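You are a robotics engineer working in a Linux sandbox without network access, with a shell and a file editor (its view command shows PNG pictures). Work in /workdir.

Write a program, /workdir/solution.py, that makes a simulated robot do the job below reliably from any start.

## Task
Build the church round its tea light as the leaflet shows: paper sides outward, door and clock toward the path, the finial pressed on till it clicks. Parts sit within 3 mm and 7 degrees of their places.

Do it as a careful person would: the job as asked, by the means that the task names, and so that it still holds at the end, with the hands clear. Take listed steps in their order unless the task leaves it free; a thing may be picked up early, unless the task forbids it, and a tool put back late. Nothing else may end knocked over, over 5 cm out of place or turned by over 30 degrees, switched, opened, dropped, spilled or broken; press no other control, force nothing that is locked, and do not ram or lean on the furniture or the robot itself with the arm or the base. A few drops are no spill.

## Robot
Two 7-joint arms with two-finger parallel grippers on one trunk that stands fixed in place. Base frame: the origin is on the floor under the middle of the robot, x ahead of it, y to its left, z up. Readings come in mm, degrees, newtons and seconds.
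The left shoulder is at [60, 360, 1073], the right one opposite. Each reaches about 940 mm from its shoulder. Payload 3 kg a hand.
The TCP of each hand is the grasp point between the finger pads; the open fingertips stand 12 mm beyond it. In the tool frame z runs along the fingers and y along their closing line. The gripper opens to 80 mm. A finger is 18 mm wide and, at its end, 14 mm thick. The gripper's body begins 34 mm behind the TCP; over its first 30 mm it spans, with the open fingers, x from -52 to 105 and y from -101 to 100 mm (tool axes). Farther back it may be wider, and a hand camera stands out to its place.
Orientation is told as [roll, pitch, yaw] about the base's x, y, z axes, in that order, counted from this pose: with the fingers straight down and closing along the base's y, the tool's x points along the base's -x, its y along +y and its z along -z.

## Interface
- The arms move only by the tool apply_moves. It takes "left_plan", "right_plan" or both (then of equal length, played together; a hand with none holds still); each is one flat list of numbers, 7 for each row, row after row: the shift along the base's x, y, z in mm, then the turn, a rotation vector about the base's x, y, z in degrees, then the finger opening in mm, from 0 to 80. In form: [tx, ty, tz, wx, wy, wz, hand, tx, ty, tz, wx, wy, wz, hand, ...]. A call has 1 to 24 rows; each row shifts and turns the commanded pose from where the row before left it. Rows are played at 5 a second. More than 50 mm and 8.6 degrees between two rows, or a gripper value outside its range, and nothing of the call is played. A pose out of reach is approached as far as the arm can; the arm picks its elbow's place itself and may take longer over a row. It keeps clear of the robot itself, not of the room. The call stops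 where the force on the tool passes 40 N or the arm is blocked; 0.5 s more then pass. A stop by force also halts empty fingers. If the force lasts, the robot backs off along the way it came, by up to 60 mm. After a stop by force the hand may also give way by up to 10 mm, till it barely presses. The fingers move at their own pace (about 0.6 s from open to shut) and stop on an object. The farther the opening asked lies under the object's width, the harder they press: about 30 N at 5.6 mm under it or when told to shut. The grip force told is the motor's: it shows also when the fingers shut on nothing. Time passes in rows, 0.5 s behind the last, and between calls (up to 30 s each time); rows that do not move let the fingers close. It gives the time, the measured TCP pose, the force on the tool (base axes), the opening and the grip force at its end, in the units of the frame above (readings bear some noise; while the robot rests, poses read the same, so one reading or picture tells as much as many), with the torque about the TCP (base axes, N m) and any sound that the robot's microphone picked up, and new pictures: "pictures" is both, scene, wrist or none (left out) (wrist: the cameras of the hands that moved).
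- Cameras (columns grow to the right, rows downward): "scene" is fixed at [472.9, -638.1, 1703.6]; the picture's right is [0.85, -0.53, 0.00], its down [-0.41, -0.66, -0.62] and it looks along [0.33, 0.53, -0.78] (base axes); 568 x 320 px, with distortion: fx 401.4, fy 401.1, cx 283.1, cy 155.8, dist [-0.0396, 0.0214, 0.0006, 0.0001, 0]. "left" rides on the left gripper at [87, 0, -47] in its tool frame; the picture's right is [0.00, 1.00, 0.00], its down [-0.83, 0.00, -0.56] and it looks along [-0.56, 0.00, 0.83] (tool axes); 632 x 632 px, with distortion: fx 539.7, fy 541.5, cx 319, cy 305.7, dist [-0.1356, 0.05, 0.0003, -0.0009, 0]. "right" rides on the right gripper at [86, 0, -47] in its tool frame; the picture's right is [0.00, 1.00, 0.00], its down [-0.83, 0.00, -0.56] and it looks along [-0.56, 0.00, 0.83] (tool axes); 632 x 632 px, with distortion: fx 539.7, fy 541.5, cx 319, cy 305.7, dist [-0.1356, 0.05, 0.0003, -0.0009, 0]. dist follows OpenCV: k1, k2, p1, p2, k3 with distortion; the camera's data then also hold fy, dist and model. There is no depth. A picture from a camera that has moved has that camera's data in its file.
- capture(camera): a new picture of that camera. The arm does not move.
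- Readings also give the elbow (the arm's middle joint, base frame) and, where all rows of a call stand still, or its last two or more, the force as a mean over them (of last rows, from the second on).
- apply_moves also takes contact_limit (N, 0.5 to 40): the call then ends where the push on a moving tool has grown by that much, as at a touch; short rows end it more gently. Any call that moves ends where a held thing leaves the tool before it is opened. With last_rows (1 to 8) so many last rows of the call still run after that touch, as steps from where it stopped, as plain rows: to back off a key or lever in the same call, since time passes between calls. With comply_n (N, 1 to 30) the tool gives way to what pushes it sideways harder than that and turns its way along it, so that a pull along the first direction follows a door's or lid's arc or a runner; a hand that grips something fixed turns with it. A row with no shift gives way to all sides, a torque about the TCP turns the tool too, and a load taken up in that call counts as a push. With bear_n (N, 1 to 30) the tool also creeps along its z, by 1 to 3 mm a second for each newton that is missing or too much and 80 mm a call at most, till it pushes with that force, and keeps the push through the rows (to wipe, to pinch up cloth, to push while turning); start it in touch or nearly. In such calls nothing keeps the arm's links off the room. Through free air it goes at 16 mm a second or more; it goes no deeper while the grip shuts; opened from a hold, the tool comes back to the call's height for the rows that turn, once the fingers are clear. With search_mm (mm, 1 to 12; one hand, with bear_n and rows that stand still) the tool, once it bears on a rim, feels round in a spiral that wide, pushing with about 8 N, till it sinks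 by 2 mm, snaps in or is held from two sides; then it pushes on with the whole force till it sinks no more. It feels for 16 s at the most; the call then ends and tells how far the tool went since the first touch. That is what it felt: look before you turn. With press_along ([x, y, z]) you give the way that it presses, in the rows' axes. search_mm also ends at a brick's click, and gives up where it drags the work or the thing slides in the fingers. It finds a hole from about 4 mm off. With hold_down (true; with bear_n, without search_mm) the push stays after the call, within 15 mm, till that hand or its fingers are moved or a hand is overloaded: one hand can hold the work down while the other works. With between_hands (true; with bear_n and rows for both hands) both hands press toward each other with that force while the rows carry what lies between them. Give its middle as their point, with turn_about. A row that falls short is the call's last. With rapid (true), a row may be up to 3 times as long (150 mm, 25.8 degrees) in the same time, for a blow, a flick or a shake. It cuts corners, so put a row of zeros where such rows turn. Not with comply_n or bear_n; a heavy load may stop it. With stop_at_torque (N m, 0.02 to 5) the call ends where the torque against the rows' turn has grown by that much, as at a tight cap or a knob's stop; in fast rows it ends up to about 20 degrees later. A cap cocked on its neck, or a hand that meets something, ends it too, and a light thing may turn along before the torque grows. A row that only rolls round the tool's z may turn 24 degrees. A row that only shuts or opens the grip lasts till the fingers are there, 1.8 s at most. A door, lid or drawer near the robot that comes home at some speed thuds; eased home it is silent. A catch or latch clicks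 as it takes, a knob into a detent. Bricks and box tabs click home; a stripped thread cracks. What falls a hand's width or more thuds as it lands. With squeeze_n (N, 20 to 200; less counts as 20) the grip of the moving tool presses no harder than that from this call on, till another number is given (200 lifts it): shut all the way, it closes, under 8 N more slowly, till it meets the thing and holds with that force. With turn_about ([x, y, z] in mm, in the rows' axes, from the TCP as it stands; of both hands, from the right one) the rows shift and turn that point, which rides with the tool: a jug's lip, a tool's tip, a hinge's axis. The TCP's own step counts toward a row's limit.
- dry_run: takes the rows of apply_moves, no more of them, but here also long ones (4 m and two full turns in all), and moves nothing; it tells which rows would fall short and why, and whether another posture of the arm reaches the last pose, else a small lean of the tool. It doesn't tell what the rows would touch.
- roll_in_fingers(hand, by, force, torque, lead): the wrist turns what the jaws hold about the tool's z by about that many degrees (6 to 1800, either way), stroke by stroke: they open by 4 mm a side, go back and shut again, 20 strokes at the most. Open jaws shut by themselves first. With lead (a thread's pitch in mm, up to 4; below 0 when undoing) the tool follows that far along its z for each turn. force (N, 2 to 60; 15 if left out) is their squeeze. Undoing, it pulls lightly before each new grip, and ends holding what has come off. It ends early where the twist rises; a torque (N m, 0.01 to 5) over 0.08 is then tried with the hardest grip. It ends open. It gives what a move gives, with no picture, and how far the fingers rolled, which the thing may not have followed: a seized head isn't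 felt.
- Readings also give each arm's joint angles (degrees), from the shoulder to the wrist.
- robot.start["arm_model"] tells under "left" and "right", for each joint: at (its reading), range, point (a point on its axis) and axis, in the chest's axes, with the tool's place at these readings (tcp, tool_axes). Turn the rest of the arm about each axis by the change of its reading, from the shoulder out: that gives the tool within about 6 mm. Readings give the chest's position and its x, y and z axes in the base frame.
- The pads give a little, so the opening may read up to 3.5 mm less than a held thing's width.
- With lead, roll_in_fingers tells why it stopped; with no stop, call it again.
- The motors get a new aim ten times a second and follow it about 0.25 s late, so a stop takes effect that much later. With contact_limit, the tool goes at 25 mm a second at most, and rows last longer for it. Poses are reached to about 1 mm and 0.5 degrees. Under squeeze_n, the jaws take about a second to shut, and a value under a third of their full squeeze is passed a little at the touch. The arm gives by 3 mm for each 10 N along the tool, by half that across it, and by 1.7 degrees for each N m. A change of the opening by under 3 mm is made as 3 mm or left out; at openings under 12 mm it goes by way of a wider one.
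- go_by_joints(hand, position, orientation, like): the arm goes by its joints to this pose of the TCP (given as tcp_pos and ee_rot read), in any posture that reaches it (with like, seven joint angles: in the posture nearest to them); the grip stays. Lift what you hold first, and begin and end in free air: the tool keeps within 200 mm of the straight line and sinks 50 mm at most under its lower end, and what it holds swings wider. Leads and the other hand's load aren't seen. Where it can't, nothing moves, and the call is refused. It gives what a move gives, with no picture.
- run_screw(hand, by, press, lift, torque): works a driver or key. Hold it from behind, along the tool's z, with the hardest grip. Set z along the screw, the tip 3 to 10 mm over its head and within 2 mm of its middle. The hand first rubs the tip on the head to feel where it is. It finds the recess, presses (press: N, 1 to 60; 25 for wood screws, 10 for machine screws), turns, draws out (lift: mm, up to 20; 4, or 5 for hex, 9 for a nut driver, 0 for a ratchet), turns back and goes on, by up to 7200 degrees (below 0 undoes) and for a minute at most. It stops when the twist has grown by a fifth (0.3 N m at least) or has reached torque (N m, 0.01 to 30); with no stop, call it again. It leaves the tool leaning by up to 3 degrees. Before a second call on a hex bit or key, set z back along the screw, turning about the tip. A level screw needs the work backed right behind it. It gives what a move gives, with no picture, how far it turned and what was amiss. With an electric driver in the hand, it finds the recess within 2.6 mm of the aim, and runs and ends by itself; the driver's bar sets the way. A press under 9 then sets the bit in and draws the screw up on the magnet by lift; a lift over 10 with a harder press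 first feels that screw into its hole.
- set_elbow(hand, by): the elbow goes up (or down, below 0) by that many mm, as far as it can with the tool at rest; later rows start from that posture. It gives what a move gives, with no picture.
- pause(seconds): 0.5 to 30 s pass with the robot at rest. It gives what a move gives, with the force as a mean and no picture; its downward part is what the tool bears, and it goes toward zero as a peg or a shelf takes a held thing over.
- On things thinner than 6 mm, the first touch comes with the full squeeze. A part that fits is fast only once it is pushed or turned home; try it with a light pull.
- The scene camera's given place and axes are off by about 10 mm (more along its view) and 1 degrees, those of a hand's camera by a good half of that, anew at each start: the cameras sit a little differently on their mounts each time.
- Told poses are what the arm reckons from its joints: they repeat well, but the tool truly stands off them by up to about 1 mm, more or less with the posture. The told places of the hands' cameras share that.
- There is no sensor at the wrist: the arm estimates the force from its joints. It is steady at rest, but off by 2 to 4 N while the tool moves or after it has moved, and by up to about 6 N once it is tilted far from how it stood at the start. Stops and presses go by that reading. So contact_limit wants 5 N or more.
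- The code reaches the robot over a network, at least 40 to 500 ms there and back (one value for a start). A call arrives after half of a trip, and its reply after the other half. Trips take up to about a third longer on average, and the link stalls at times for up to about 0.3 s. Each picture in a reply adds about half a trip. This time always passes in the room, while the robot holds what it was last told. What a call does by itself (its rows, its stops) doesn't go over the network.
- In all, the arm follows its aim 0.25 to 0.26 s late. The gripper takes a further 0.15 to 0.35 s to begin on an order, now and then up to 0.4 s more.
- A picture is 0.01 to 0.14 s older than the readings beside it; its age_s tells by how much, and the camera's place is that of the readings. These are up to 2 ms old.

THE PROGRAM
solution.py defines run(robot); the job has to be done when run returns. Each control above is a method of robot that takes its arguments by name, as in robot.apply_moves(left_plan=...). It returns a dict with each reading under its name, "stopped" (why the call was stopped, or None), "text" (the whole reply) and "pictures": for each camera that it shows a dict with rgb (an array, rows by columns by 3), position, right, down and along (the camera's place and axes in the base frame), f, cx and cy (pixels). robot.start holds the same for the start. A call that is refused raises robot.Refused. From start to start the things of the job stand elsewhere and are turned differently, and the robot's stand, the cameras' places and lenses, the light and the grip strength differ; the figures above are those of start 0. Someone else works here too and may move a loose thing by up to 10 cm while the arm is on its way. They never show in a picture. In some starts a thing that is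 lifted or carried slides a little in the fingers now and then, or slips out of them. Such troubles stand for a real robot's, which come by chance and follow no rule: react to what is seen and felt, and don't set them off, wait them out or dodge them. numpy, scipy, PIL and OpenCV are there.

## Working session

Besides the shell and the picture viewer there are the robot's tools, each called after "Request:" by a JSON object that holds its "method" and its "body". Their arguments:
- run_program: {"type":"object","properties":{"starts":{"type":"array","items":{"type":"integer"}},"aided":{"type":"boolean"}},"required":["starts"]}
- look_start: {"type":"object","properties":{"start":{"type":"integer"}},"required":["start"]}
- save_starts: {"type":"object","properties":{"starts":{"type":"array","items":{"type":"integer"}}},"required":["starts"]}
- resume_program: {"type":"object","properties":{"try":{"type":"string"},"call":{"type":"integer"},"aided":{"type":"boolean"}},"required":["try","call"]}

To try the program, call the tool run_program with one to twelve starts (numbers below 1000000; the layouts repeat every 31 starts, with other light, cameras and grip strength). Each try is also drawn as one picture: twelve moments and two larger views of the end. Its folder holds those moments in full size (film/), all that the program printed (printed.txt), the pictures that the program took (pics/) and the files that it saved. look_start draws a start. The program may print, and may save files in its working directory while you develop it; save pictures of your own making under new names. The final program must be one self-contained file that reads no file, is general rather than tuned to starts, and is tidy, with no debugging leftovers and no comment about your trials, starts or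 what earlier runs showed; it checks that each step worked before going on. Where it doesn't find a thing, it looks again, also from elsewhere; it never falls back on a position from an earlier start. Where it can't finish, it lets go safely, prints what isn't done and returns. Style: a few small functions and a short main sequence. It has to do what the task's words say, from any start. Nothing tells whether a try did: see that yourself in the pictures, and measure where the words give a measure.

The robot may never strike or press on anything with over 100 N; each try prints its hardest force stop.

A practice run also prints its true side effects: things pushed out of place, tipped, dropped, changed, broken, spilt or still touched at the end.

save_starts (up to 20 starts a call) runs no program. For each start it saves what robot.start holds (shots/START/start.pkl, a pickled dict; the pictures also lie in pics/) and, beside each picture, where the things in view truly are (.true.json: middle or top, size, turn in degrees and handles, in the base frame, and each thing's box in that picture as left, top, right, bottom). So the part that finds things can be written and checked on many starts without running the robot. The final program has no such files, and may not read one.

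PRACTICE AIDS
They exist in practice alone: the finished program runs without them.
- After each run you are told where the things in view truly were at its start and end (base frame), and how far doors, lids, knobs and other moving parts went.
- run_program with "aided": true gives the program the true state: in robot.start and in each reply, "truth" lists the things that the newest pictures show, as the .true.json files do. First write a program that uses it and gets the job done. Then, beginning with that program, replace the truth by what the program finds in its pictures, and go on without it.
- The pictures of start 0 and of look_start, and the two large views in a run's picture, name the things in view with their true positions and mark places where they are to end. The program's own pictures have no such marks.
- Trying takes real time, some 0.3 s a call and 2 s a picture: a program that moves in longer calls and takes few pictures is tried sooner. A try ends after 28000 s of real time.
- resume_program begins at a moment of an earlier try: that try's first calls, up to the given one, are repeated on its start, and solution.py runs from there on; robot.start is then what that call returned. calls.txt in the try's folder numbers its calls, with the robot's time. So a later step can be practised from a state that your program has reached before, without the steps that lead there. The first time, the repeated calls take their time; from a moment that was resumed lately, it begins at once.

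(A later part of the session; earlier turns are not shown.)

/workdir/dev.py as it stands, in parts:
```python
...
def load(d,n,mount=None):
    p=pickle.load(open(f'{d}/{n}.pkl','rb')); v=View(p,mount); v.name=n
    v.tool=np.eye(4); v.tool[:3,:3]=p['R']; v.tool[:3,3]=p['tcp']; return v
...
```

```bash
cd /workdir && cat src/p3_view.py src/p5_arm.py
```

```text
# ---------------------------------------------------------------- pictures and edge fitting

NUDGES = [twist(0.1 * axis) for axis in np.eye(6)]


class View:
    """One picture. Its camera stands at told @ mount, where mount is the camera's measured error."""

    def __init__(self, picture, mount=None):
        self.told = pose(picture["position"])
        axes = np.column_stack([picture[k] for k in ("right", "down", "along")])
        self.told[:3, :3] = Rotation.from_matrix(axes).as_matrix()
        self.mount = np.eye(4) if mount is None else mount
        self.focal = np.array([picture["f"], picture.get("fy", picture["f"])], float)
        self.centre = np.array([picture["cx"], picture["cy"]], float)
        self.dist = np.array(picture.get("dist", np.zeros(5)), float)
        self.rgb = np.asarray(picture["rgb"], np.uint8)
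        self.size = np.array(self.rgb.shape[1::-1])
        self.blinds = []
        self.grains = {}

    @property
    def camera(self):
        return self.told @ self.mount

    def lens(self, points):
        x, y = (points[:, :2] / np.maximum(points[:, 2:], 1)).T.clip(-1.3, 1.3)
        k1, k2, p1, p2, k3 = self.dist
        r = x * x + y * y
        scale = 1 + r * (k1 + r * (k2 + r * k3))
        bent = [x * scale + 2 * p1 * x * y + p2 * (r + 2 * x * x), y * scale + p1 * (r + 2 * y * y) + 2 * p2 * x * y]
        return np.column_stack(bent) * self.focal + self.centre

    def project(self, points):
        return self.lens(carry(inv(self.camera), points))

    def inside(self, pixels, border=3):
        return ((pixels >= border) & (pixels <= self.size - 1 - border)).all(1)

    def rays(self, pixels):
        plain = (np.asarray(pixels, float).reshape(-1, 1, 2) - self.centre) / self.focal
        plain = cv2.undistortPoints(plain, np.eye(3), self.dist)[:, 0]
        return np.column_stack([plain, np.ones(len(plain))]) @ self.camera[:3, :3].T

    def ground(self, pixels, z):
        """Where the sight lines of pixels meet the level z."""
        eye, rays = self.camera[:3, 3], self.rays(pixels)
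        return eye + rays * ((z - eye[2]) / np.minimum(rays[:, 2:], -1e-3))

    def free(self, points, others=()):
        """Which points lie in the picture with neither the hand nor one of the other things before them."""
        clear = self.inside(self.project(points))
        for shape, T in [(s, self.told @ H) for s, H in self.blinds] + list(others):
            back = inv(T)
            clear[clear] = ~shape.hides(carry(back, self.camera[:3, 3]), carry(back, points[clear]),
                                        getattr(shape, "margin", -0.15))
        return clear

    def edges(self, shape, T, others=()):
        """The visible edge points of a shape: index, pixel and the edge's normal in the picture."""
        index = shape.showing(carry(inv(T), self.camera[:3, 3]))
        index = index[self.free(carry(T, shape.points[index]), others)]
        pixels = self.project(carry(T, shape.points[index]))
        along = self.project(carry(T, shape.points[index] + 0.2 * shape.along[index])) - pixels
        return index, pixels, unit(along)[:, ::-1] * [1, -1]

    def grain(self, blur):
        """Per pixel, the direction of the colour steps near it as a doubled-angle vector of length 0 to 1."""
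        if blur not in self.grains:
            image = cv2.GaussianBlur(np.sqrt(self.rgb.astype(np.float32) + 20) * 24, (0, 0), 1.0)
            x, y = (cv2.Sobel(image, -1, *axis, scale=1 / 8) for axis in ((1, 0), (0, 1)))
            tensor = np.dstack([(x * x - y * y).sum(2), (2 * x * y).sum(2), (x * x + y * y).sum(2)])
            tensor = cv2.GaussianBlur(tensor[..., :2] / (tensor[..., 2:] + 20), (0, 0), blur)
            self.grains[blur] = tensor * max(1, blur / 1.5)
        return self.grains[blur]

    def steps(self, pixels, normals, reach):
        """The three strongest colour steps across each edge point: offsets in pixels, and strengths."""
        offsets = np.arange(-reach - 2.5, reach + 2.6, 0.5)
        image, profile = self.rgb.astype(np.float32), 0
        for side in (-1.2, 0, 1.2):
            middle = pixels + side * normals[:, ::-1] * [1, -1]
            where = (middle[:, None] + offsets[:, None] * normals[:, None]).astype(np.float32)
            profile = profile + cv2.remap(image, where, None, cv2.INTER_LINEAR, borderMode=cv2.BORDER_REPLICATE) / 3
        slope = np.linalg.norm(gaussian_filter1d(profile, 1.3, axis=1, order=1), axis=2) * 2
        before, here, after = slope[:, 3:-5], slope[:, 4:-4], slope[:, 5:-3]
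        peaks = np.where((here > before) & (here >= after), here, 0)
        where = offsets[4:-4] + 0.25 * (before - after) / np.minimum(before - 2 * here + after, -1e-6)
        best = np.argsort(-peaks, axis=1)[:, :3]
        return np.take_along_axis(where, best, 1), np.take_along_axis(peaks, best, 1)


def pixel_slopes(view, points, frame):
    """How the pixels of points move per unit of each axis of a twist about the frame."""
    pixels, local = view.project(points), carry(inv(frame), points)
    return np.array([view.project(carry(frame @ nudge, local)) - pixels for nudge in NUDGES]) / 0.1


def match_edges(view, shape, T, frame, reach, others):
    """Per visible edge point: how a twist moves it across its edge, its miss in pixels, and a weight."""
    index, pixels, normals = view.edges(shape, T, others)
    if len(index) < 4:
        return np.zeros((0, 6)), np.zeros(0), np.zeros(0)
    offsets, strengths = view.steps(pixels, normals, reach)
    trust = np.clip((strengths - 2.5) / 10, 0, 1) * (strengths / (strengths[:, :1] + 1e-6)) ** 0.5
    weights = trust / (1 + (offsets / (0.4 * reach)) ** 2) ** 2
    best = weights.argmax(1)[:, None]
    slopes = (pixel_slopes(view, carry(T, shape.points[index]), frame) * normals).sum(2).T
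    return slopes, np.take_along_axis(offsets, best, 1)[:, 0], np.take_along_axis(weights, best, 1)[:, 0]


def fit(views, shape, T, pivot, slack, others=(), reaches=(6, 4, 3, 2, 2)):
    """Slide a shape's edges onto the pictures. Slack is how far it may stray, per axis of the pivot, a frame
    that rides on the shape. Gives the pose and the share of the visible edge that was found there."""
    stiffness, strayed = 1 / np.square(np.array(slack, float)), np.zeros(6)
    for reach in reaches:
        matches = [match_edges(view, shape, T, T @ pivot, reach, others) for view in views]
        slopes, misses, weights = (np.concatenate(part) for part in zip(*matches))
        if len(misses) < 8:
            return T, 0.0
        robust = weights
        for _ in range(4):
            weighted = slopes.T * robust
            step = np.linalg.solve(weighted @ slopes + np.diag(stiffness), weighted @ misses - stiffness * strayed)
            robust = weights / (1 + ((misses - slopes @ step) / (0.3 * reach)) ** 2)
        T, strayed = T @ pivot @ twist(step) @ inv(pivot), strayed + step
    return T, float(np.mean((weights > 0.03) & (abs(misses - slopes @ step) < 1.2)))


def grid(spans, step):
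    """All twists within the half widths given per axis; step is one number or one per axis."""
    axes = [np.linspace(-half, half, 2 * int(np.ceil(half / size)) + 1)
            for half, size in zip(spans, np.broadcast_to(step, 6))]
    return np.stack(np.meshgrid(*axes), -1).reshape(-1, 6)


def search(views, shape, guesses, pivot, twists, blur=2.0, others=(), keep=3):
    """The poses, among the guesses moved by the small twists, whose edges lie best along the pictures' edges."""
    found = []
    for T in guesses:
        total, count = np.zeros(len(twists)), 0
        for view in views:
            index, pixels, normals = view.edges(shape, T, others)
            some = np.unique(np.linspace(0, len(index) - 1, min(len(index), 160)).astype(int))
            slopes, (x, y) = pixel_slopes(view, carry(T, shape.points[index[some]]), T @ pivot), normals[some].T
            where = np.rint(pixels[some] + np.tensordot(twists, slopes, 1)).astype(int).clip(0, view.size - 1)
            grain = view.grain(blur)[where[..., 1], where[..., 0]]
            total += grain[..., 0] @ (x * x - y * y) + grain[..., 1] @ (2 * x * y)
            count += len(some)
        for _ in range(keep):
            best = total.argmax()
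            found.append((total[best] / (count + 10), T @ pivot @ twist(twists[best]) @ inv(pivot)))
            total[np.linalg.norm(twists - twists[best], axis=1) < 3] = -1e3
    return [T for _, T in sorted(found, key=lambda pair: -pair[0])[:keep]]


def level_pivot(shape, T):
    """A frame in the middle of a shape that is level when the shape stands at T."""
    pivot = pose(shape.middle)
    if lean(T) > 20:
        pivot[:3, :3] = T[:3, :3].T
    return pivot
# ---------------------------------------------------------------- arms

BALL = unit(np.array([p for p in np.ndindex(5, 5, 5) if 0 in p or 4 in p]) - 2.0)


class Trouble(Exception):
    """A step did not go as planned."""


class Chain:
    """An arm's kinematics, for many postures at once."""

    def __init__(self, model, chest):
        self.zero = np.array(model["at"], float)
        self.points = carry(chest, model["point"])
        self.axes = unit(np.array(model["axis"], float)) @ chest[:3, :3].T
        self.home = pose(carry(chest, model["tcp"]))
        self.home[:3, :3] = chest[:3, :3] @ Rotation.from_matrix(np.array(model["tool_axes"]).T).as_matrix()
        low, high = np.array(model["range"], float).T
        self.low = np.maximum(low + 5, [-160, -70, -65, 33, -115, -20, -360])
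        self.high = np.minimum(high - 5, [160, 85, 65, 165, 115, 170, 360])

    def forward(self, joints):
        """Tool poses, and the points and axes of the joints."""
        turn, shift, points, axes = np.eye(3)[None], np.zeros((len(joints), 3)), [], []
        for angle, point, axis in zip((joints - self.zero).T, self.points, self.axes):
            points.append(turn @ point + shift)
            axes.append(turn @ axis + 0 * shift)
            turn = turn @ Rotation.from_rotvec(np.outer(angle, axis), degrees=True).as_matrix()
            shift = points[-1] - turn @ point
        tools = np.tile(np.eye(4), (len(joints), 1, 1))
        tools[:, :3, :3], tools[:, :3, 3] = turn, shift
        return tools @ self.home, np.stack(points, 1), np.stack(axes, 1)

    def follow(self, targets, joints, rounds=16):
        """Postures for the targets, reached from the given ones, and which of them got there."""
        joints, reached, busy = np.array(joints, float), np.zeros(len(targets), bool), np.arange(len(targets))
        for _ in range(rounds):
            now, wanted = joints[busy], targets[busy]
            tools, points, axes = self.forward(now)
            turn = Rotation.from_matrix(wanted[:, :3, :3] @ tools[:, :3, :3].transpose(0, 2, 1))
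            error = np.hstack([wanted[:, :3, 3] - tools[:, :3, 3], 3 * turn.as_rotvec(degrees=True)])
            reached[busy] = np.linalg.norm(error, axis=1) < 0.5
            slopes = np.concatenate([np.radians(np.cross(axes, tools[:, None, :3, 3] - points)), 3 * axes], 2)
            ease = np.tile([1, 1, 0.15, 1, 0.6, 1, 1], (len(now), 1))
            for _ in range(2):
                eased = slopes * ease[..., None]
                step = (eased @ np.linalg.solve(slopes.transpose(0, 2, 1) @ eased + 0.1 * np.eye(6),
                                                error[..., None]))[..., 0]
                ease[((now >= self.high) & (step > 0)) | ((now <= self.low) & (step < 0))] = 1e-4
            step *= np.minimum(1, 25 / (abs(step).max(1, keepdims=True) + 1e-9))
            joints[busy] = np.where(reached[busy, None], now, np.clip(now + step, self.low, self.high))
            busy = busy[~reached[busy]]
            if not len(busy):
                break
        return joints, reached

    def strain(self, joints):
        """How awkward postures are: near their limits, stretched or twisted."""
        room = np.minimum(joints - self.low, self.high - joints)
        return (np.clip(1 - room / 20, 0, 1) ** 2).sum(1) * 2 + (joints[:, 2] / 50) ** 2 + (joints[:, 4] / 90) ** 2

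    def outline(self, joints):
        """Tool poses, and points on balls that stand for the forearm and the wrist."""
        tools, points, axes = self.forward(joints)
        wrist, down = points[:, 5], tools[:, :3, 2]
        along = axes[:, 4] * np.sign(self.axes[4] @ (self.points[5] - self.points[3]))
        aside = unit(np.cross(points[:, 6] - wrist, down))
        balls = [(wrist - back * along + out * aside, radius) for back, out, radius in
                 ((0, 0, 55), (0, 80, 50), (70, 85, 42), (140, 70, 45), (210, 20, 58), (290, 0, 60), (370, 0, 60))]
        balls += [(tools[:, :3, 3] - back * down, 46) for back in (150, 190, 230)]
        return tools, np.concatenate([centre[:, None] + radius * BALL for centre, radius in balls], 1)

    def solve(self, targets, barred=None):
        """The easiest posture for each target and its strain, which is infinite where there is none."""
        reach = targets[:, :3, 3] - 200 * targets[:, :3, 2] - self.points[0]
        swing = np.degrees(np.arctan2(reach[:, 1], reach[:, 0])) * np.sign(self.axes[0, 2])
        seeds = np.array([[-0.6 * elbow, 20, elbow, 90, 0, 70, wrist] for elbow in (0, -40, 40)
                          for wrist in (-160, -45, 70)])[:, None] + np.outer(swing, np.eye(7)[0])
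        joints, reached = self.follow(np.tile(targets, (len(seeds), 1, 1)), seeds.reshape(-1, 7), 20)
        if barred and reached.any():
            reached[reached] = ~barred(joints[reached])
        strain = np.where(reached, self.strain(joints), np.inf).reshape(len(seeds), -1)
        return joints.reshape(seeds.shape)[strain.argmin(0), np.arange(len(targets))], strain.min(0)


class Arm:
    """One arm with its gripper and camera. Its load, if any, stands at tool @ hold.
    Moves count from aim, the commanded pose, which is learnt anew from the readings after a stop."""

    def __init__(self, robot, name):
        self.robot, self.name, self.side = robot, name, 1 if name == "left" else -1
        chest = pose(robot.start["chest position"])
        chest[:3, :3] = Rotation.from_matrix(np.array(robot.start["chest axes"]).T).as_matrix()
        self.chain = Chain(robot.start["arm_model"][name], chest)
        self.mount, self.calibrated, self.parked, self.load, self.hold = np.eye(4), False, False, None, None
        self.aim, self.doubt = None, np.inf
        self.read(robot.start)
        self.grip = min(80.0, self.opening)

    def read(self, reply):
        self.reply = reply
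        self.tool = pose(reply[f"{self.name}_tcp_pos"], *reply[f"{self.name}_ee_rot"]) @ DOWN
        self.joints = np.array(reply[f"{self.name}_joint angles"], float)
        self.opening = float(reply[f"{self.name}_opening"])
        self.force = np.array(reply[f"{self.name}_contact_force"], float)
        if reply["stopped"] or "out of reach" in reply["text"] or self.doubt == np.inf:
            self.aim, self.doubt = self.tool.copy(), 1.0
        elif abs(self.force[2]) < 8:
            self.aim = self.aim @ twist(untwist(inv(self.aim) @ self.tool) * self.doubt / (1 + self.doubt))
            self.doubt = self.doubt / (1 + self.doubt) + 0.02

    def play(self, rows, **options):
        plan = [float(value) for row in rows for value in (*row, self.grip)]
        self.read(self.robot.apply_moves(**{f"{self.name}_plan": plan}, **options))
        return not self.reply["stopped"]

    def move(self, T, pace, **options):
        """Go straight to a pose at pace mm a row; False if the move was stopped."""
        turn = Rotation.from_matrix(T[:3, :3] @ self.aim[:3, :3].T).as_rotvec(degrees=True)
        way = np.r_[T[:3, 3] - self.aim[:3, 3], turn]
        count = 1 + int(max(np.linalg.norm(way[:3]) / pace, np.linalg.norm(turn) / min(7, pace / 2)))
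        for done in range(0, count, 24):
            rows = min(24, count - done)
            self.aim[:3, 3] += way[:3] * rows / count
            self.aim[:3, :3] = twist(way * rows / count)[:3, :3] @ self.aim[:3, :3]
            if not self.play([way / count] * rows, **options):
                return False
        return True

    def check(self):
        if self.load and self.opening < 1.5:
            raise Trouble(f"the {self.load.name} slipped out of the fingers")
        if self.reply["stopped"]:
            raise Trouble(f"the {self.name} arm was stopped: {self.reply['stopped']}")

    def go(self, T, pace=15.0, **options):
        if max(gap(self.aim, T)) > 0.1:
            self.move(T, pace, **options)
            self.check()

    def swing(self, joints):
        tool = self.chain.forward(joints[None])[0][0]
        angles = Rotation.from_matrix((tool @ DOWN)[:3, :3]).as_euler("xyz", degrees=True)
        try:
            reply = self.robot.go_by_joints(hand=self.name, position=tool[:3, 3].tolist(),
                                            orientation=angles.tolist(), like=joints.tolist())
        except self.robot.Refused as refusal:
            raise Trouble(f"the {self.name} arm refused a swing to {joints.round()}: {refusal}")
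        self.aim, self.doubt = tool, 0.02
        self.read(reply)
        self.check()

        self.grip = float(np.clip(opening, 0, 80))
        self.play([np.zeros(6)])

    def look(self):
        self.play([np.zeros(6)] * 2, pictures="wrist")
        picture = self.reply["pictures"].get(self.name) or self.robot.capture(camera=self.name)["pictures"][self.name]
        view = View(picture, self.mount)
        view.blinds = [(hand_shape(round(self.opening), False), inv(view.told) @ self.tool)]
        return view
```

```bash
cd /workdir && cat src/p6_plan.py src/p7_job.py
```

```text
# ---------------------------------------------------------------- planning


@functools.lru_cache(None)
def skin(solid, step):
    """Points spread over a solid's faces."""
    points = []
    for corners in solid.triangles:
        count = int(np.linalg.norm(corners - np.roll(corners, 1, 0), axis=1).max() / step * 1.5) + 1
        shares = [(i, j, count - i - j) for i in range(count + 1) for j in range(count + 1 - i)]
        points.append(np.array(shares) @ corners / count)
    points = np.vstack([solid.corners] + points)
    return points[np.unique(np.floor(points / step + 0.5), axis=0, return_index=True)[1]]


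def skins(solids, step):
    return np.vstack([skin(solid, step) for solid in solids])


def spread(poses, points):
    return points @ poses[:, :3, :3].transpose(0, 2, 1) + poses[:, None, :3, 3]


def raised(T, height):
    return pose((0, 0, height)) @ T


class Room:
    """The heights of what stands on the table, on a 1 mm grid. What is clear of it is clear from above, too."""

    def __init__(self, table, placed):
        solids = [(solid, T) for shape, T in placed for solid in shape.solids]
        corners = np.vstack([carry(T, solid.corners) for solid, T in solids] + [np.zeros(3)])[:, :2]
        self.origin = np.floor(corners.min(0)) - 40
        heights = np.full((np.ceil(corners.max(0)) + 40 - self.origin).astype(int), table, np.float32)
        for solid, T in solids:
            cells = carry(T, solid.corners)[:, :2] - self.origin
            (x0, y0), (x1, y1) = cells.min(0).astype(int), cells.max(0).astype(int) + 2
            a, b, c, d = (solid.planes @ inv(T)).T
            x, y = np.meshgrid(np.arange(x0, x1) + self.origin[0], np.arange(y0, y1) + self.origin[1], indexing="ij")
            z = (0.3 - a * x[..., None] - b * y[..., None] - d) / np.where(abs(c) < 1e-6, 1e-6, c)
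            top, bottom = z[..., c > -1e-6].min(2), z[..., c <= -1e-6].max(2)
            heights[x0:x1, y0:y1] = np.maximum(heights[x0:x1, y0:y1], np.where(top >= bottom, top, table))
        self.table, self.maps = table, {0: heights}

    def hits(self, points, margin):
        """Per row of points, whether one of them comes closer to something than the margin."""
        if margin not in self.maps:
            disc = cv2.getStructuringElement(cv2.MORPH_ELLIPSE, (2 * margin + 1,) * 2)
            self.maps[margin] = cv2.dilate(self.maps[0], disc) + 0.7 * margin
        heights = self.maps[margin]
        cells = np.rint(points[..., :2] - self.origin).astype(int).clip(0, np.array(heights.shape) - 1)
        return (points[..., 2] < heights[cells[..., 0], cells[..., 1]]).any(-1)

    def crowding(self, tools, opening):
        """How tight the hand stands at each tool pose: 0 with room to spare, infinite where it would touch."""
        solids = hand_shape(round(opening)).solids
        fingers, body = spread(tools, skins(solids[:4], 3)), spread(tools, skins(solids[4:], 7))
        tight = self.hits(fingers, 3) + 1.0 * self.hits(body, 7) + self.hits(body, 15)
        tight += body[..., 2].min(1) < self.table + 24
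        return np.where(self.hits(fingers, 1) | self.hits(body, 4), np.inf, 0.7 * tight)

    def blocks(self, arm, joints, margin):
        """In which postures the arm, its hand or its load come closer to something than the margin."""
        tools, links = arm.chain.outline(joints)
        points = skins(hand_shape(round(arm.opening)).solids, 10)
        if arm.load:
            points = np.vstack([points, carry(arm.hold, skins(arm.load.shape.solids, 8))])
        return self.hits(spread(tools, points), margin) | self.hits(links, 15 if margin > 8 else 8)


def rate(arm, room, tools, opening, rise):
    """Per tool pose, the cost of coming down to it from the height rise, and the posture at that height."""
    cost, postures = np.full(len(tools), np.inf), np.zeros((len(tools), 7))
    stretch = np.linalg.norm(tools[:, :3, 3] - 200 * tools[:, :3, 2] - arm.chain.points[0], axis=1)
    index = np.flatnonzero((abs(tools[:, 2, 1]) < 0.15) & (stretch < 830) & (arm.side * tools[:, 1, 3] > -260))
    cost[index] = room.crowding(tools[index], opening)
    index = np.flatnonzero(cost < np.inf)
    if len(index):
        high, strain = arm.chain.solve(raised(tools[index], rise), lambda q: room.hits(arm.chain.outline(q)[1], 15))
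        low, reached = arm.chain.follow(tools[index], high)
        reached &= ~room.hits(arm.chain.outline(low)[1], 15)
        cost[index] += np.where(reached, (strain + arm.chain.strain(low)) / 2, np.inf)
        postures[index] = high
    return cost, postures


def grasp_options(arm, room, thing, places, spare, rise):
    """For a thing at each of the places and each of its grips: the least cost, the tool pose and the posture."""
    options = []
    for width in dict.fromkeys(grip.width for grip in thing.grips):
        grips = np.array([grip.pose for grip in thing.grips if grip.width == width])
        tools = np.array(places)[:, None, None] @ thing.turns @ grips[:, None]
        cost, postures = rate(arm, room, tools.reshape(-1, 4, 4), width + 2 * spare, rise)
        rows = np.column_stack([cost, tools.reshape(-1, 16), postures]).reshape(*tools.shape[:3], -1)
        options.append(np.take_along_axis(rows, rows[..., :1].argmin(2)[..., None], 2)[:, :, 0])
    rows = np.concatenate(options, 1)
    return rows[..., 0], rows[..., 1:17].reshape(*rows.shape[:2], 4, 4), rows[..., 17:]


def clearing(arm, room, joints):
    """The lowest tool pose and posture straight above a posture in which the arm stands clear."""
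    tools = np.array([raised(arm.chain.forward(joints[None])[0][0], height) for height in range(0, 200, 10)])
    postures, reached = arm.chain.follow(tools, np.tile(joints, (len(tools), 1)))
    clear = reached & ~room.blocks(arm, postures, 12)
    best = clear.argmax() if clear.any() else max(0, reached.sum() - 1)
    return tools[best], postures[best]


def route(arm, room, goal):
    """Postures that lead the arm from where it stands to the goal posture, clear of the room."""
    def line(a, b):
        return np.linspace(a, b, int(abs(b - a).max() / 1.5) + 8)

    def leaves(a, b, margin):
        blocked = room.blocks(arm, line(a, b), margin)
        return not blocked[blocked.argmin():].any()

    def lifts(joints):
        tool = arm.chain.forward(joints[None])[0][0]
        inward = unit((arm.chain.points[0] - tool[:3, 3]) * [1, 1, 0])
        ways = ((0, 0), (50, 0), (110, 0), (20, 70), (70, 70), (180, 30), (160, 150), (280, 100), (330, 250))
        targets = np.array([pose(up * UP + back * inward) @ tool for up, back in ways])
        postures = arm.chain.follow(targets, np.tile(joints, (len(ways), 1)))[0]
        return [(up + back, q) for (up, back), q in zip(ways, postures)
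                if up == 0 or (leaves(joints, q, 3) and leaves(joints, q, 8))]

    ends = lifts(goal)
    pairs = sorted(((g + h, a, b) for g, a in lifts(arm.joints) for h, b in ends), key=lambda row: row[0])
    for margin in (30, 12):
        for _, a, b in pairs:
            way = line(a, b)
            heights = arm.chain.forward(way)[0][:, 2, 3]
            if heights.min() > min(heights[0], heights[-1]) - 40 and not room.blocks(arm, way, margin).any():
                return list(np.linspace(a, b, int(abs(b - a)[:6].max() / 50) + 2)) + [goal]
    raise Trouble("no free way for the arm")
# ---------------------------------------------------------------- the things on the table

Grip = collections.namedtuple("Grip", "pose width cost")
Carry = collections.namedtuple("Carry", "arm grip pick pick_posture put put_posture place")
PICK_RISE = 65


def grips(width, height, tilts, yaws=(0,), out=0.0, y=0.0, cost=0.0):
    """Tool poses on a part. The wrist leans away from the camera for a positive tilt, and out shifts it that way."""
    return [Grip(pose((0, y, 0), yaw=yaw) @ pose((np.copysign(out, tilt), 0, height), pitch=tilt) @ DOWN,
                 width, cost + (tilt / 60) ** 2) for yaw in yaws for tilt in tilts]


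class Thing:
    """Something on the table: its pose T (None while it is unknown), and what it rides on."""

    def __init__(self, name, shape, turns=1, grips=(), seat=None, depth=8, anchor="base"):
        self.name, self.shape, self.grips, self.seat, self.depth, self.anchor = name, shape, grips, seat, depth, anchor
        self.turns = np.array([pose(yaw=360 * i / turns) for i in range(turns)])
        self.T, self.on, self.done = None, None, False


def kit():
    """The parts in the leaflet's order, with their seats on the base."""
    two, four, tilts = (0, 180), (0, 90, 180, 270), (0, -15, 15, -30, 30, 45)
    wall = (grips(6, 57, (0, -15, 15), two) + grips(6, 61, (-30, 30), two, 27.5) + grips(6, 60, (-40, 40), two, 24)
            + grips(6, 60, (50,), two, 21))
    gable = grips(6, 98, tilts[:5], two) + grips(6, 92, (-45, -38, 38, 45, 52, 60), two, 10)
    tree = grips(26, 66, (0, -10, 10, -20)) + grips(32, 48, (-40, -30), out=4)
    return [
        Thing("tea light", TEA_LIGHT, 24, grips(38, 21.5, (0,)) + grips(38, 23, tilts[1:]), pose((0, 0, 13))),
        Thing("first window wall", WALL, 1, wall, pose((48, 0, 20), yaw=90), 62),
        Thing("second window wall", WALL, 1, wall, pose((-48, 0, 20), yaw=-90), 62),
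        Thing("blue window gable", GABLE, 1, gable, pose((0, 52, 20), yaw=180), 62),
        Thing("red door gable", GABLE, 1, gable, pose((0, -52, 20)), 62),
        Thing("roof", ROOF, 1, grips(34, 75, tilts, (90, 270), y=STUB), pose((0, 0, 85)), 12),
        Thing("clock block", CLOCK, 1, grips(34, 19, tilts + (60,), four), pose((0, STUB, 168)), anchor="roof"),
        Thing("belfry", BELFRY, 4, grips(34, 38, tilts + (60,)), pose((0, STUB, 198)), anchor="clock block"),
        Thing("spire", SPIRE, 4, grips(34, 17, (-30, 30, 35, 40, 45), out=9), pose((0, STUB, 238)), anchor="belfry"),
        Thing("finial", FINIAL, 24, grips(19, 18, (-90, -75, -60, -45), out=6.5), pose((0, STUB, 293)),
              anchor="spire"),
        Thing("first tree", TREE, 24, tree, pose((98, -30, 13))),
        Thing("second tree", TREE, 24, tree, pose((-98, -30, 13)))]


class Bench:
    """The arms, and all that is known of the table."""

    def __init__(self, robot):
        self.arms = [Arm(robot, "right"), Arm(robot, "left")]
        self.parts, self.base, self.holder = kit(), Thing("base", BASE), Thing("wall holder", HOLDER)
        self.things = [self.base, self.holder] + self.parts + [Thing("leaflet", LEAFLET) for _ in range(2)]
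        self.table = None

    def named(self, name):
        return next(thing for thing in self.things if thing.name == name)

    def standing(self, *but):
        return [(thing.shape, thing.T) for thing in self.things if thing.T is not None and thing not in but]

    def room(self, *but):
        return Room(self.table, self.standing(*but))

    def shift(self, thing, T):
        """Note a thing's new pose; what rides on it goes along."""
        for rider in self.things:
            if rider.on is thing and rider.T is not None:
                rider.T = T @ inv(thing.T) @ rider.T
        thing.T = T


# ---------------------------------------------------------------- moving about


def travel(bench, arm, posture, room=None):
    """Go up till the hand is clear, swing over, and come down into the posture."""
    for other in bench.arms:
        if other is not arm and not other.parked and not other.load:
            park(bench, other)
    room, arm.parked = room or bench.room(), False
    above = clearing(arm, room, arm.joints)[0][2, 3] - arm.chain.forward(arm.joints[None])[0][0, 2, 3]
    if above > 1:
        arm.go(raised(arm.tool, above))
    for step in route(arm, room, clearing(arm, room, posture)[1]):
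        if abs(step - arm.joints).max() > 1:
            arm.swing(step)
    goal = arm.chain.forward(posture[None])[0][0]
    if gap(arm.tool, goal)[0] > 4:
        arm.go(goal)


def park(bench, arm):
    posture = arm.chain.solve((pose((330, arm.side * 520, 1300)) @ DOWN)[None])[0][0]
    arm.parked = True
    others, bench.arms = bench.arms, [arm]
    try:
        travel(bench, arm, posture)
    finally:
        bench.arms = others
    arm.parked = True


def refit(bench, thing, views, spread=10, slack=(3, 3, 0.3, 0.01, 0.01, 3)):
    """Measure a thing anew near where it was; False if it is not there."""
    pivot, others = level_pivot(thing.shape, thing.T), bench.standing(thing)
    turn = 0 if len(thing.turns) > 4 and lean(thing.T) < 20 else min(spread, 300 * spread / np.ptp(thing.shape.corners) / 10)
    starts = search(views, thing.shape, [thing.T], pivot, grid((spread, spread, 0, 0, 0, turn), (1, 1, 1, 1, 1, 2)), 2, others)
    fits = [fit(views, thing.shape, T, pivot, slack, others) for T in [thing.T] + starts]
    T, share = max(fits, key=lambda pair: pair[1])
    note("refit", thing.name, views, thing.shape, T, others, share=share, step=untwist(inv(thing.T) @ T))
    if share < 0.3:
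        return False
    bench.shift(thing, T)
    return True


def calibrate(bench, arm):
    """Measure how the hand's camera sits on its mount, from views of the base from several sides."""
    base, room = bench.base, bench.room()
    tools = np.array([pose(base.T[:3, 3] + 40 * UP, 0, tilt, yaw) @ DOWN @ pose((70, 0, -185))
                      for tilt in (0, -25, 25) for yaw in range(0, 360, 20)])
    cost, postures = rate(arm, room, tools, 80, 0)
    if (cost < 2).sum() < 6:
        return
    chosen = [cost.argmin()]
    for _ in range(3):
        apart = np.min([np.linalg.norm((tools - tools[i])[:, :3, :3] * [1, 0, 3], axis=(1, 2)) for i in chosen], 0)
        chosen.append(np.where(cost < 2, apart - 0.3 * cost, -9).argmax())
    sights, pivot, others = [], pose(BASE.middle), bench.standing(base)
    for i in sorted(chosen, key=lambda i: postures[i, 6]):
        travel(bench, arm, postures[i], room)
        view = arm.look()
        starts = search([view], BASE, [base.T], pivot, grid((20, 20, 16, 0, 0, 3), (2.5, 2.5, 4, 1, 1, 1.5)), 3, others)
        T, share = max((fit([view], BASE, T, pivot, (3, 3, 3, 1, 1, 1), others, (8, 6, 4, 3, 2, 2)) for T in starts),
                       key=lambda pair: pair[1])
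        note("cal", arm.name, [view], BASE, T, others, share=share)
        sights.append((view.told, inv(view.camera) @ T))

    def misses(x):
        B = base.T @ twist(np.r_[x[6:9], 0, 0, x[9]])
        rows = [untwist(inv(B) @ told @ twist(x[:6]) @ seen) * [1, 1, 1, 3, 3, 3] for told, seen in sights]
        return np.concatenate(rows + [x[:6] / 30, [x[8] * any(other.calibrated for other in bench.arms)]])

    result = least_squares(misses, np.zeros(10))
    print("mount", arm.name, result.x.round(2), abs(result.fun[:-7]).max().round(2))
    arm.mount[:], arm.calibrated = twist(result.x[:6]), True
    bench.shift(base, base.T @ twist(np.r_[result.x[6:9], 0, 0, result.x[9]]))
    bench.table = base.T[2, 3]


# ---------------------------------------------------------------- carrying


def spare_room(thing):
    return 5 if thing.grips[0].width < 10 else 8


def plan_carry(bench, thing):
    """The best way to bring a part to its seat."""
    room, seat, best = bench.room(thing), bench.base.T @ thing.seat, (np.inf, None)
    for arm in bench.arms:
        if arm.calibrated:
            picks = grasp_options(arm, room, thing, [thing.T], spare_room(thing), PICK_RISE)
            puts = grasp_options(arm, room, thing, [seat], 3.5, thing.depth + 15)
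            cost = picks[0][0] + puts[0][0] + [grip.cost for grip in thing.grips]
            i = cost.argmin()
            if cost[i] < best[0]:
                best = cost[i], Carry(arm, thing.grips[i], picks[1][0, i], picks[2][0, i], puts[1][0, i], puts[2][0, i], seat)
    if best[1] is None:
        raise Trouble("out of reach")
    print(thing.name, best[1].arm.name, "cost", round(best[0], 2), "tilt", round(180 - lean(best[1].grip.pose)))
    return best[1]


def seated_hold(tool, T, grip):
    """How a part that stood at T sits in the fingers once they have squared it between them."""
    stray = untwist(inv(tool) @ T @ grip.pose)
    return twist(stray * [1, 0, 1, 0, 1, 0]) @ inv(grip.pose)


def pick(bench, thing, plan):
    arm, planned = plan.arm, thing.T
    arm.set_grip(plan.grip.width + 2 * spare_room(thing))
    travel(bench, arm, plan.pick_posture)
    view = arm.look()
    keep("pick", arm, thing, bench)
    if thing.shape is not TREE and not refit(bench, thing, [view]):
        thing.T = None
        raise Trouble("not where it was")
    tool = thing.T @ inv(planned) @ plan.pick
    arm.go(raised(tool, 45))
    for height in (6, 0):
        if not arm.move(raised(tool, height), 5, contact_limit=8):
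            raise Trouble("the fingers met something")
    arm.set_grip(0)
    print("  grip", arm.opening, untwist(inv(tool) @ arm.tool).round(1))
    if not -14 < arm.opening - plan.grip.width < 4 or arm.opening < 1.5:
        raise Trouble("not gripped")
    arm.load, arm.hold = thing, seated_hold(arm.tool, thing.T, Grip(inv(planned) @ plan.pick, 0, 0))
    arm.hold = arm.hold @ inv(planned) @ plan.pick @ inv(plan.grip.pose)
    thing.T, thing.on = None, None
    held(arm, "gripped", None, bench)
    arm.go(raised(tool, PICK_RISE), 10)


def put(bench, thing, plan):
    arm, anchor = plan.arm, bench.named(thing.anchor)
    travel(bench, arm, plan.put_posture)
    seat = inv(anchor.T) @ plan.put @ inv(plan.grip.pose)
    view = arm.look()
    held(arm, 'hover', view, bench)
    view.blinds.append((thing.shape, inv(view.told) @ arm.tool @ arm.hold))
    if not refit(bench, anchor, [view], 4):
        raise Trouble("the church is not where it was")
    tool = anchor.T @ seat @ inv(arm.hold)
    for height in (9, 5, 3):
        arm.go(raised(tool, thing.depth + height), 5)
        print("  e", (arm.tool @ arm.hold - raised(anchor.T @ seat, thing.depth + height))[:2, 3].round(1))
    arm.move(raised(tool, -2), 3, contact_limit=6)
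    for _ in range(4):
        short = arm.tool[2, 3] - tool[2, 3]
        print("  down", (arm.tool[:3, 3] - tool[:3, 3]).round(1), arm.force, bool(arm.reply["stopped"]))
        if short < 2:
            break
        arm.move(raised(arm.tool, -short - 2), 2, contact_limit=8)
    if thing.name == "finial":
        arm.play([np.zeros(6)] * 3, squeeze_n=60)
        print("  squeeze", arm.reply[arm.name + "_grip_force"])
        for _ in range(10):
            arm.move(raised(arm.tool, -1.5), 1)
            print("  press", (arm.tool[2, 3] - tool[2, 3]).round(1), arm.force[2], arm.reply.get("heard"))
            if "heard" in arm.reply or abs(arm.force[2]) > 28:
                break
        arm.move(raised(arm.tool, 3), 2)
    thing.T, thing.on, arm.load = anchor.T @ seat, bench.base, None
    arm.set_grip(arm.opening + 9)
    arm.go(raised(arm.tool, 45), 10)
    arm.look()
    keep("placed", arm, thing, bench)
    thing.done = True
```

```bash
cd /workdir && cat x_aid.py build.py dev.py full.py lg.sh nv.py; ls runs shots
```

```text
import sys; sys.stdout=open('log.txt','w',buffering=1)
import pickle
np.set_printoptions(precision=2,suppress=True,linewidth=200)
NOTES=[];VERB=0
KEPT=[]
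def keep(when,arm,thing,bench):
    KEPT.append(dict(when=when,name=thing.name,pic=arm.reply['pictures'][arm.name],tool=arm.tool,hold=arm.hold,mount=arm.mount.copy(),opening=arm.opening,truth=arm.reply.get('truth'),
        things=[(t.name,None if t.T is None else t.T.copy()) for t in bench.things]))
class Logged:
    def __init__(s,r): s.r=r;s.start=r.start;s.Refused=r.Refused;s.f=open('moves.txt','w',buffering=1);s.n=0
    def __getattr__(s,k):
        def call(**a):
            r=getattr(s.r,k)(**a);s.n+=1;h=a.get('hand') or a.get('camera') or ('left' if 'left_plan' in a else 'right')
            print(s.n,k[:5],h,r.get('t'),r.get(h+'_tcp_pos'),r.get(h+'_joint angles'),np.round(a.get('like',[]),0),r.get(h+'_opening'),r.get(h+'_contact_force'),r.get('heard',''),(r['stopped'] or '')[:90],file=s.f);return r
        return call
def held(arm,when,view,bench):
    view=view or arm.look();keep(when,arm,arm.load,bench);T=arm.tool@arm.hold;sh=arm.load.shape;m=carry(T,sh.middle)
    c=[t for t in arm.reply['truth'] if 'size' in t and abs(t['size'][2]-np.ptp(sh.corners[:,2]))<1.5]
    if c:
        t=min(c,key=lambda t:np.linalg.norm(t['centre']-m))
        if abs(t['centre']-m).max()>1.8 or abs(t['tilt']-lean(T))>1.2: print('    SLID',when,len(NOTES),np.round(t['centre']-m,1),'tilt',t['tilt'],round(lean(T)),'t',round(arm.reply['t']))
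    note('hold',arm.load.name,[view],sh,T,[])

def note(kind,name,views,shape,T,others,**k):
    if VERB or k.get('share',1)<.45: print('  ',len(NOTES),kind,name,' '.join(f'{a}={np.round(b,2)}' for a,b in k.items()))
    for v in views:
        px=v.edges(shape,T,others)[1]
        im=cv2.resize(np.ascontiguousarray(v.rgb[:,:,::-1]),None,fx=1.5,fy=1.5,interpolation=cv2.INTER_CUBIC)
        for p in px: cv2.circle(im,tuple(np.round(((p+.5)*1.5-.5)*16).astype(int)),14,(255,0,255),-1,cv2.LINE_AA,4)
        cv2.imwrite(f'n{len(NOTES):02d}_{kind}_{name.replace(" ","_")}.jpg',im[::-1,::-1]);NOTES.append(0)
def tpose(t):
    if t['name']=='finial': return pose(t['centre'][:2]+[919],pitch=t['tilt'],yaw=t['yaw'])@pose((0,0,-15))
    return pose(t['centre'][:2]+[t['foot_top_z'][0]],yaw=t['yaw'])
def run(robot):
    robot=Logged(robot);bench=Bench(robot);truth=list(robot.start['truth']);out=[]
    b=[t for t in truth if t['name']=='church base'][0];odd=b['centre'][1]<-300
    bench.table=910;bench.base.T=tpose(b)
    for a in bench.arms: a.go(raised(a.tool,1300-a.tool[2,3]),30)
    for a in bench.arms:
        for az in ((8,28,48,68,88) if odd and a.name=='right' else (8,28)):
            q,c=a.chain.solve((pose(yaw=a.side*az)@pose((560,0,1300),pitch=8)@DOWN)[None])
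            travel(bench,a,q[0]);a.look();p=dict(a.reply['pictures'][a.name]);p['tool']=a.tool;p['hand']=a.name;p['opening']=a.opening;out.append(p);truth+=a.reply['truth']
    T={}
    for t in truth:
        if 'size' in t: T.setdefault((t['name'],tuple(t['centre'])),t)
    for t in T.values():
        n={'battery tea light':'tea light','church roof':'roof','snowy tree':'tree','church base':'base'}.get(t['name'],t['name'])
        c=[x for x in bench.things if x.name.endswith(n) and x.T is None]
        if c: c[0].T=tpose(t)@(pose((0,-96,0)) if n=='leaflet' else np.eye(4))
    for a in bench.arms: calibrate(bench,a)
    pickle.dump({'survey':out,'truth':list(T.values()),'mounts':{a.name:a.mount for a in bench.arms}},open('survey.pkl','wb'))
    for thing in bench.parts:
        try:
            plan=plan_carry(bench,thing);pick(bench,thing,plan);put(bench,thing,plan)
        except Trouble as e:
            print('TROUBLE',thing.name,e);a=plan.arm
            if a.load or a.grip==0: break
    pickle.dump(KEPT,open('kept.pkl','wb'))
    for a in bench.arms:
        if not a.load: park(bench,a)
import sys,glob
parts=sorted(glob.glob('/workdir/src/p*.py'))
lim=sys.argv[2] if len(sys.argv)>2 else '9'
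txt='\n\n'.join(open(f).read().rstrip('\n')+'\n' for f in parts if f.split('/')[-1][1]<=lim)
if len(sys.argv)>1 and sys.argv[1]!='-': txt+='\n\n'+open(sys.argv[1]).read()
open('/workdir/solution.py','w').write(txt)
compile(txt,'solution.py','exec');print(len(txt.split('\n')),'lines')
import pickle,glob,json,sys
import numpy as np, cv2
for f in sorted(glob.glob('/workdir/src/p[1-4]_*.py')): exec(open(f).read(),globals())
np.set_printoptions(precision=2,suppress=True,linewidth=160)
def load(d,n,mount=None):
    p=pickle.load(open(f'{d}/{n}.pkl','rb')); v=View(p,mount); v.name=n
    v.tool=np.eye(4); v.tool[:3,:3]=p['R']; v.tool[:3,3]=p['tcp']; return v
def draw(v,items,zoom=1,crop=None,half=None,dots=True):
    im=cv2.resize(np.ascontiguousarray(v.rgb[:,:,::-1]),None,fx=zoom,fy=zoom,interpolation=cv2.INTER_CUBIC)
    for sh,T in items:
        _,px,_=v.edges(sh,T,[o for o in items if o[0] is not sh or o[1] is not T])
        for p in px:
            if dots: cv2.circle(im,tuple(np.round(((p+.5)*zoom-.5)*16).astype(int)),12 if zoom>1.5 else 8,(255,0,255),-1,cv2.LINE_AA,4)
    if crop is not None:
        c=v.project(np.array([crop],float))[0]*zoom
        im=cv2.getRectSubPix(im,(2*half,2*half),(round(c[0])+.5,round(c[1])+.5))
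    return np.ascontiguousarray(im[::-1,::-1])
def sheet(ims,out,cols=3):
    ims=list(ims)
    while len(ims)%cols: ims.append(ims[0]*0)
    cv2.imwrite(out,np.vstack([np.hstack(ims[i:i+cols]) for i in range(0,len(ims),cols)]))
def tri(obs):
    A=np.zeros((3,3));b=np.zeros(3)
    for v,px in obs:
        d=unit(v.rays([px])[0]);M=np.eye(3)-np.outer(d,d);A+=M;b+=M@v.camera[:3,3]
    X=np.linalg.solve(A,b); return X,[np.linalg.norm(v.project(X[None])[0]-px).round(1) for v,px in obs]
def fitdims(views,make,dims,free,T,slack,reaches=(8,6,4,3,2,2,2),pervw=False,others=()):
    """joint fit of the pose (one per view if pervw) and the dimensions"""
    from scipy.spatial import cKDTree
    dims=dict(dims);Ts=[T.copy() for v in views] if not isinstance(T,list) else [t.copy() for t in T]
    nv=len(views) if pervw else 1
    for reach in reaches:
        sh=make(**dims); var=[make(**{**dims,k:dims[k]+.03}) for k in free]
        disp=[]
        for s2 in var:
            f=lambda s:np.c_[s.points,.5*abs(s.along),.3*(s.left+s.right)]
            j=cKDTree(f(s2)).query(f(sh))[1]; d=s2.points[j]-sh.points
            d-=sh.along*(d*sh.along).sum(1)[:,None]; d[np.linalg.norm(d,axis=1)>.2]=0; disp.append(d)
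        J=[];r=[];w=[]
        for i,v in enumerate(views):
            idx,px,n=v.edges(sh,Ts[i],others); s,m,ww=match_edges(v,sh,Ts[i],reach,others)
            if len(m)==0: continue
            A=np.zeros((len(m),6*nv+len(free))); k=i if pervw else 0; A[:,6*k:6*k+6]=s
            for j,d in enumerate(disp): A[:,6*nv+j]=((v.project(carry(Ts[i],sh.points[idx]+d[idx]))-px)*n).sum(1)/.03
            J.append(A);r.append(m);w.append(ww)
        J=np.vstack(J);r=np.concatenate(r);w=np.concatenate(w);rw=w
        st=np.r_[np.tile(1/np.square(np.array(slack,float)),nv),np.full(len(free),.3)]
        for _ in range(4):
            H=(J.T*rw)@J+np.diag(st);x=np.linalg.solve(H,(J.T*rw)@r);rw=w/(1+((r-J@x)/(.3*reach))**2)
        for i in range(len(views)): k=i if pervw else 0; Ts[i]=Ts[i]@twist(x[6*k:6*k+6])
        for j,k in enumerate(free): dims[k]+=x[6*nv+j]
    sd=np.sqrt(np.diag(np.linalg.inv(H)))[6*nv:]*.5
    e=r-J@x
    print(' '.join(f'{k}={dims[k]:.2f}({s:.2f})' for k,s in zip(free,sd)),'| rms',np.sqrt((rw*e*e).sum()/rw.sum()).round(2),'share',np.mean((w>.03)&(abs(e)<1)).round(2))
    return dims,(Ts if pervw else Ts[0])
from dev import *
for f in sorted(glob.glob('/workdir/src/p[5-9]_*.py')): exec(open(f).read(),globals())
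class R: pass
def note(*a,**k): pass
def restore(s,k):
    r=R();r.start=pickle.load(open(f'/workdir/shots/{s%31}/start.pkl','rb'));b=Bench(r)
    for t,(n,T) in zip(b.things,k['things']): t.T=T
    b.table=b.base.T[2,3]
    for a in b.arms: a.calibrated=True
    return b
for d in "$@"; do echo "== $d"; sed 's/  */ /g; s/\[ /[/g; s/ \]/]/g' runs/$d/log.txt | cut -c1-200 | awk '/^ /{printf "%s |",$0;next}{printf "\n%s |",$0}'; echo; done
import sys,glob,cv2,numpy as np
d=sys.argv[1];size=int(sys.argv[2]);ims=[]
for n in sys.argv[3:]:
    f=sorted(glob.glob(f'runs/{d}/n{int(n):02d}_*')+glob.glob(f'runs/{d}/n{int(n):03d}_*'))[0];im=cv2.resize(cv2.imread(f),(size,size),interpolation=cv2.INTER_AREA)
    cv2.putText(im,f.split('/')[-1][:-4],(5,size-8),0,.6,(0,255,255),2);ims.append(im)
c=2 if len(ims) in(2,4) else min(3,len(ims))
while len(ims)%c: ims.append(ims[0]*0)
cv2.imwrite('my/a.png',np.vstack([np.hstack(ims[i:i+c]) for i in range(0,len(ims),c)]))
runs:
002_start1
004_start0
005_start0
006_start0
007_start0
008_start0
008_start19
009_start0
010_start0
010_start1
010_start2
011_start2
011_start3
012_start2
012_start3
013_start0

shots:
0
1
10
11
12
13
14
15
16
17
18
19
2
20
21
22
23
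24
25
26
27
28
29
3
30
4
5
6
7
8
9
```

```bash
cd /workdir && cat > sv.py <<'E'
import sys,pickle,cv2,numpy as np
d=pickle.load(open(sys.argv[1]+'/survey.pkl','rb'))
ims=[np.ascontiguousarray(p['rgb'][::-1,::-1,::-1]) for p in d['survey']]
o=[1,0,2,3] if len(ims)==4 else range(len(ims))
ims=[ims[i] for i in o]
while len(ims)%2: ims.append(ims[0]*0)
cv2.imwrite('my/a.png',np.vstack([np.hstack(ims[i:i+2]) for i in range(0,len(ims),2)]))
E
python3 sv.py runs/012_start2; python3 - <<'E'
import pickle
d=pickle.load(open('/workdir/runs/012_start2/survey.pkl','rb'))
for t in d['truth']: print({k:v for k,v in t.items() if k not in('box',)})
print(d['survey'][0].keys())
E
cat x_survey.py; ls runs/012_start2 | head -20; du -sh runs; df -h /workdir
```

```text
{'name': 'church base', 'centre': [652.0, -32.0, 951.0], 'size': [240.0, 150.0, 82.0], 'yaw': -90.0, 'tilt': 0, 'foot_top_z': [910.0, 992.0]}
{'name': 'battery tea light', 'centre': [707.0, -375.0, 928.0], 'size': [38.0, 38.0, 36.0], 'yaw': 99.0, 'tilt': 0, 'foot_top_z': [910.0, 946.0]}
{'name': 'window wall', 'centre': [593.0, 178.0, 949.0], 'size': [96.0, 6.0, 66.0], 'yaw': -93.0, 'tilt': 0, 'foot_top_z': [916.0, 982.0]}
{'name': 'window wall', 'centre': [635.0, 175.0, 949.0], 'size': [96.0, 6.0, 66.0], 'yaw': -93.0, 'tilt': 0, 'foot_top_z': [916.0, 982.0]}
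{'name': 'red door gable', 'centre': [677.0, 173.0, 975.0], 'size': [88.0, 6.0, 118.0], 'yaw': -93.0, 'tilt': 0, 'foot_top_z': [916.0, 1034.0]}
{'name': 'blue window gable', 'centre': [719.0, 171.0, 975.0], 'size': [88.0, 6.0, 118.0], 'yaw': -93.0, 'tilt': 0, 'foot_top_z': [916.0, 1034.0]}
{'name': 'church roof', 'centre': [748.0, -209.0, 955.0], 'size': [120.0, 132.0, 91.0], 'yaw': -71.0, 'tilt': 0, 'foot_top_z': [910.0, 1001.0]}
{'name': 'clock block', 'centre': [559.0, -210.0, 929.0], 'size': [34.0, 34.0, 38.0], 'yaw': -61.0, 'tilt': 0, 'foot_top_z': [910.0, 948.0]}
{'name': 'belfry', 'centre': [575.0, -284.0, 934.0], 'size': [34.0, 34.0, 48.0], 'yaw': 117.0, 'tilt': 0, 'foot_top_z': [910.0, 958.0]}
{'name': 'spire', 'centre': [660.0, -319.0, 941.0], 'size': [34.0, 34.0, 63.0], 'yaw': 104.0, 'tilt': 0, 'foot_top_z': [910.0, 973.0]}
{'name': 'snowy tree', 'centre': [796.0, 113.0, 957.0], 'size': [36.0, 36.0, 95.0], 'yaw': -48.0, 'tilt': 0, 'foot_top_z': [910.0, 1005.0]}
{'name': 'snowy tree', 'centre': [754.0, 278.0, 957.0], 'size': [36.0, 36.0, 95.0], 'yaw': -147.0, 'tilt': 0, 'foot_top_z': [910.0, 1005.0]}
{'name': 'finial', 'centre': [817.0, -359.0, 919.0], 'size': [19.0, 19.0, 30.0], 'yaw': -12.0, 'tilt': 94, 'foot_top_z': [909.0, 930.0]}
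{'name': 'wall holder', 'centre': [656.0, 174.0, 919.0], 'size': [116.0, 165.0, 18.0], 'yaw': -93.0, 'tilt': 0, 'foot_top_z': [910.0, 928.0]}
{'name': 'house ornament', 'centre': [551.0, 354.0, 919.0], 'size': [50.0, 75.0, 18.0], 'yaw': -40.0, 'tilt': 0, 'foot_top_z': [910.0, 928.0]}
{'name': 'red mailer', 'centre': [387.0, 620.0, 911.0], 'size': [196.0, 108.0, 3.0], 'yaw': -45.0, 'tilt': 0, 'foot_top_z': [910.0, 913.0]}
{'name': 'glitter tin', 'centre': [620.0, 422.0, 919.0], 'size': [52.0, 52.0, 18.0], 'yaw': -45.0, 'tilt': 0, 'foot_top_z': [910.0, 928.0]}
dict_keys(['position', 'right', 'down', 'along', 'f', 'cx', 'cy', 'fy', 'dist', 'model', 'age_s', 'rgb', 'tool', 'hand', 'opening'])
import pickle
def run(robot):
    arms={n:Arm(robot,n) for n in('left','right')}
    out={'survey':[],'cal':[],'truth':[]}
    def keep(k,a):
        v=a.look();p=dict(a.reply['pictures'][a.name]);p['tool']=a.tool;p['hand']=a.name;p['opening']=a.opening;out[k].append(p)
        out['truth']+=a.reply.get('truth',[])
    def goto(a,T):
        q,c=a.chain.solve(T[None]);
        if c[0]==np.inf: print('no ik',a.name,T[:3,3]);return False
        try: a.swing(T,q[0])
        except robot.Refused as e: print('refused',str(e)[:150]);return False
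        return True
    out['truth']+=robot.start['truth']
    b=[t for t in robot.start['truth'] if t['name']=='church base'][0]
    B=pose(b['centre'][:2]+[910],yaw=b['yaw']);odd=b['centre'][1]<-300
    def park(a): goto(a,pose((330,a.side*520,1300))@DOWN)
    for a in arms.values(): a.move(pose((0,0,1300-a.tool[2,3]))@a.tool)
    park(arms['left'])
    for n in('right','left'):
        a=arms[n]
        for az in ((8,28,48,68,88) if odd and n=='right' else (8,28)):
            if goto(a,pose(yaw=a.side*az)@pose((560,0,1300),pitch=8)@DOWN): keep('survey',a)
        if not(odd and n=='left'):
            d=B[:3,3]-a.chain.points[0];az=np.degrees(np.arctan2(d[1],d[0]))
            for yaw,tilt in((0,-25),(-a.side*-70,0),(-a.side*40,0),(-a.side*140,0)):
                if goto(a,pose(B[:3,3]+[0,0,40],0,tilt,az+yaw)@DOWN@pose((70,0,-185))): keep('cal',a)
        park(a)
    pickle.dump(out,open('survey.pkl','wb'))
calls.txt
film
film.png
kept.pkl
log.txt
moves.txt
n00_cal_right.jpg
n01_cal_right.jpg
n02_cal_right.jpg
n03_cal_right.jpg
n04_cal_left.jpg
n05_cal_left.jpg
n06_cal_left.jpg
n07_cal_left.jpg
n08_refit_tea_light.jpg
n09_hold_tea_light.jpg
n10_hold_tea_light.jpg
n11_refit_base.jpg
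n12_refit_first_window_wall.jpg
n13_hold_first_window_wall.jpg
478M	runs
Filesystem      Size  Used Avail Use% Mounted on
/dev/vda        252G  2.0G   80G   3% /
```

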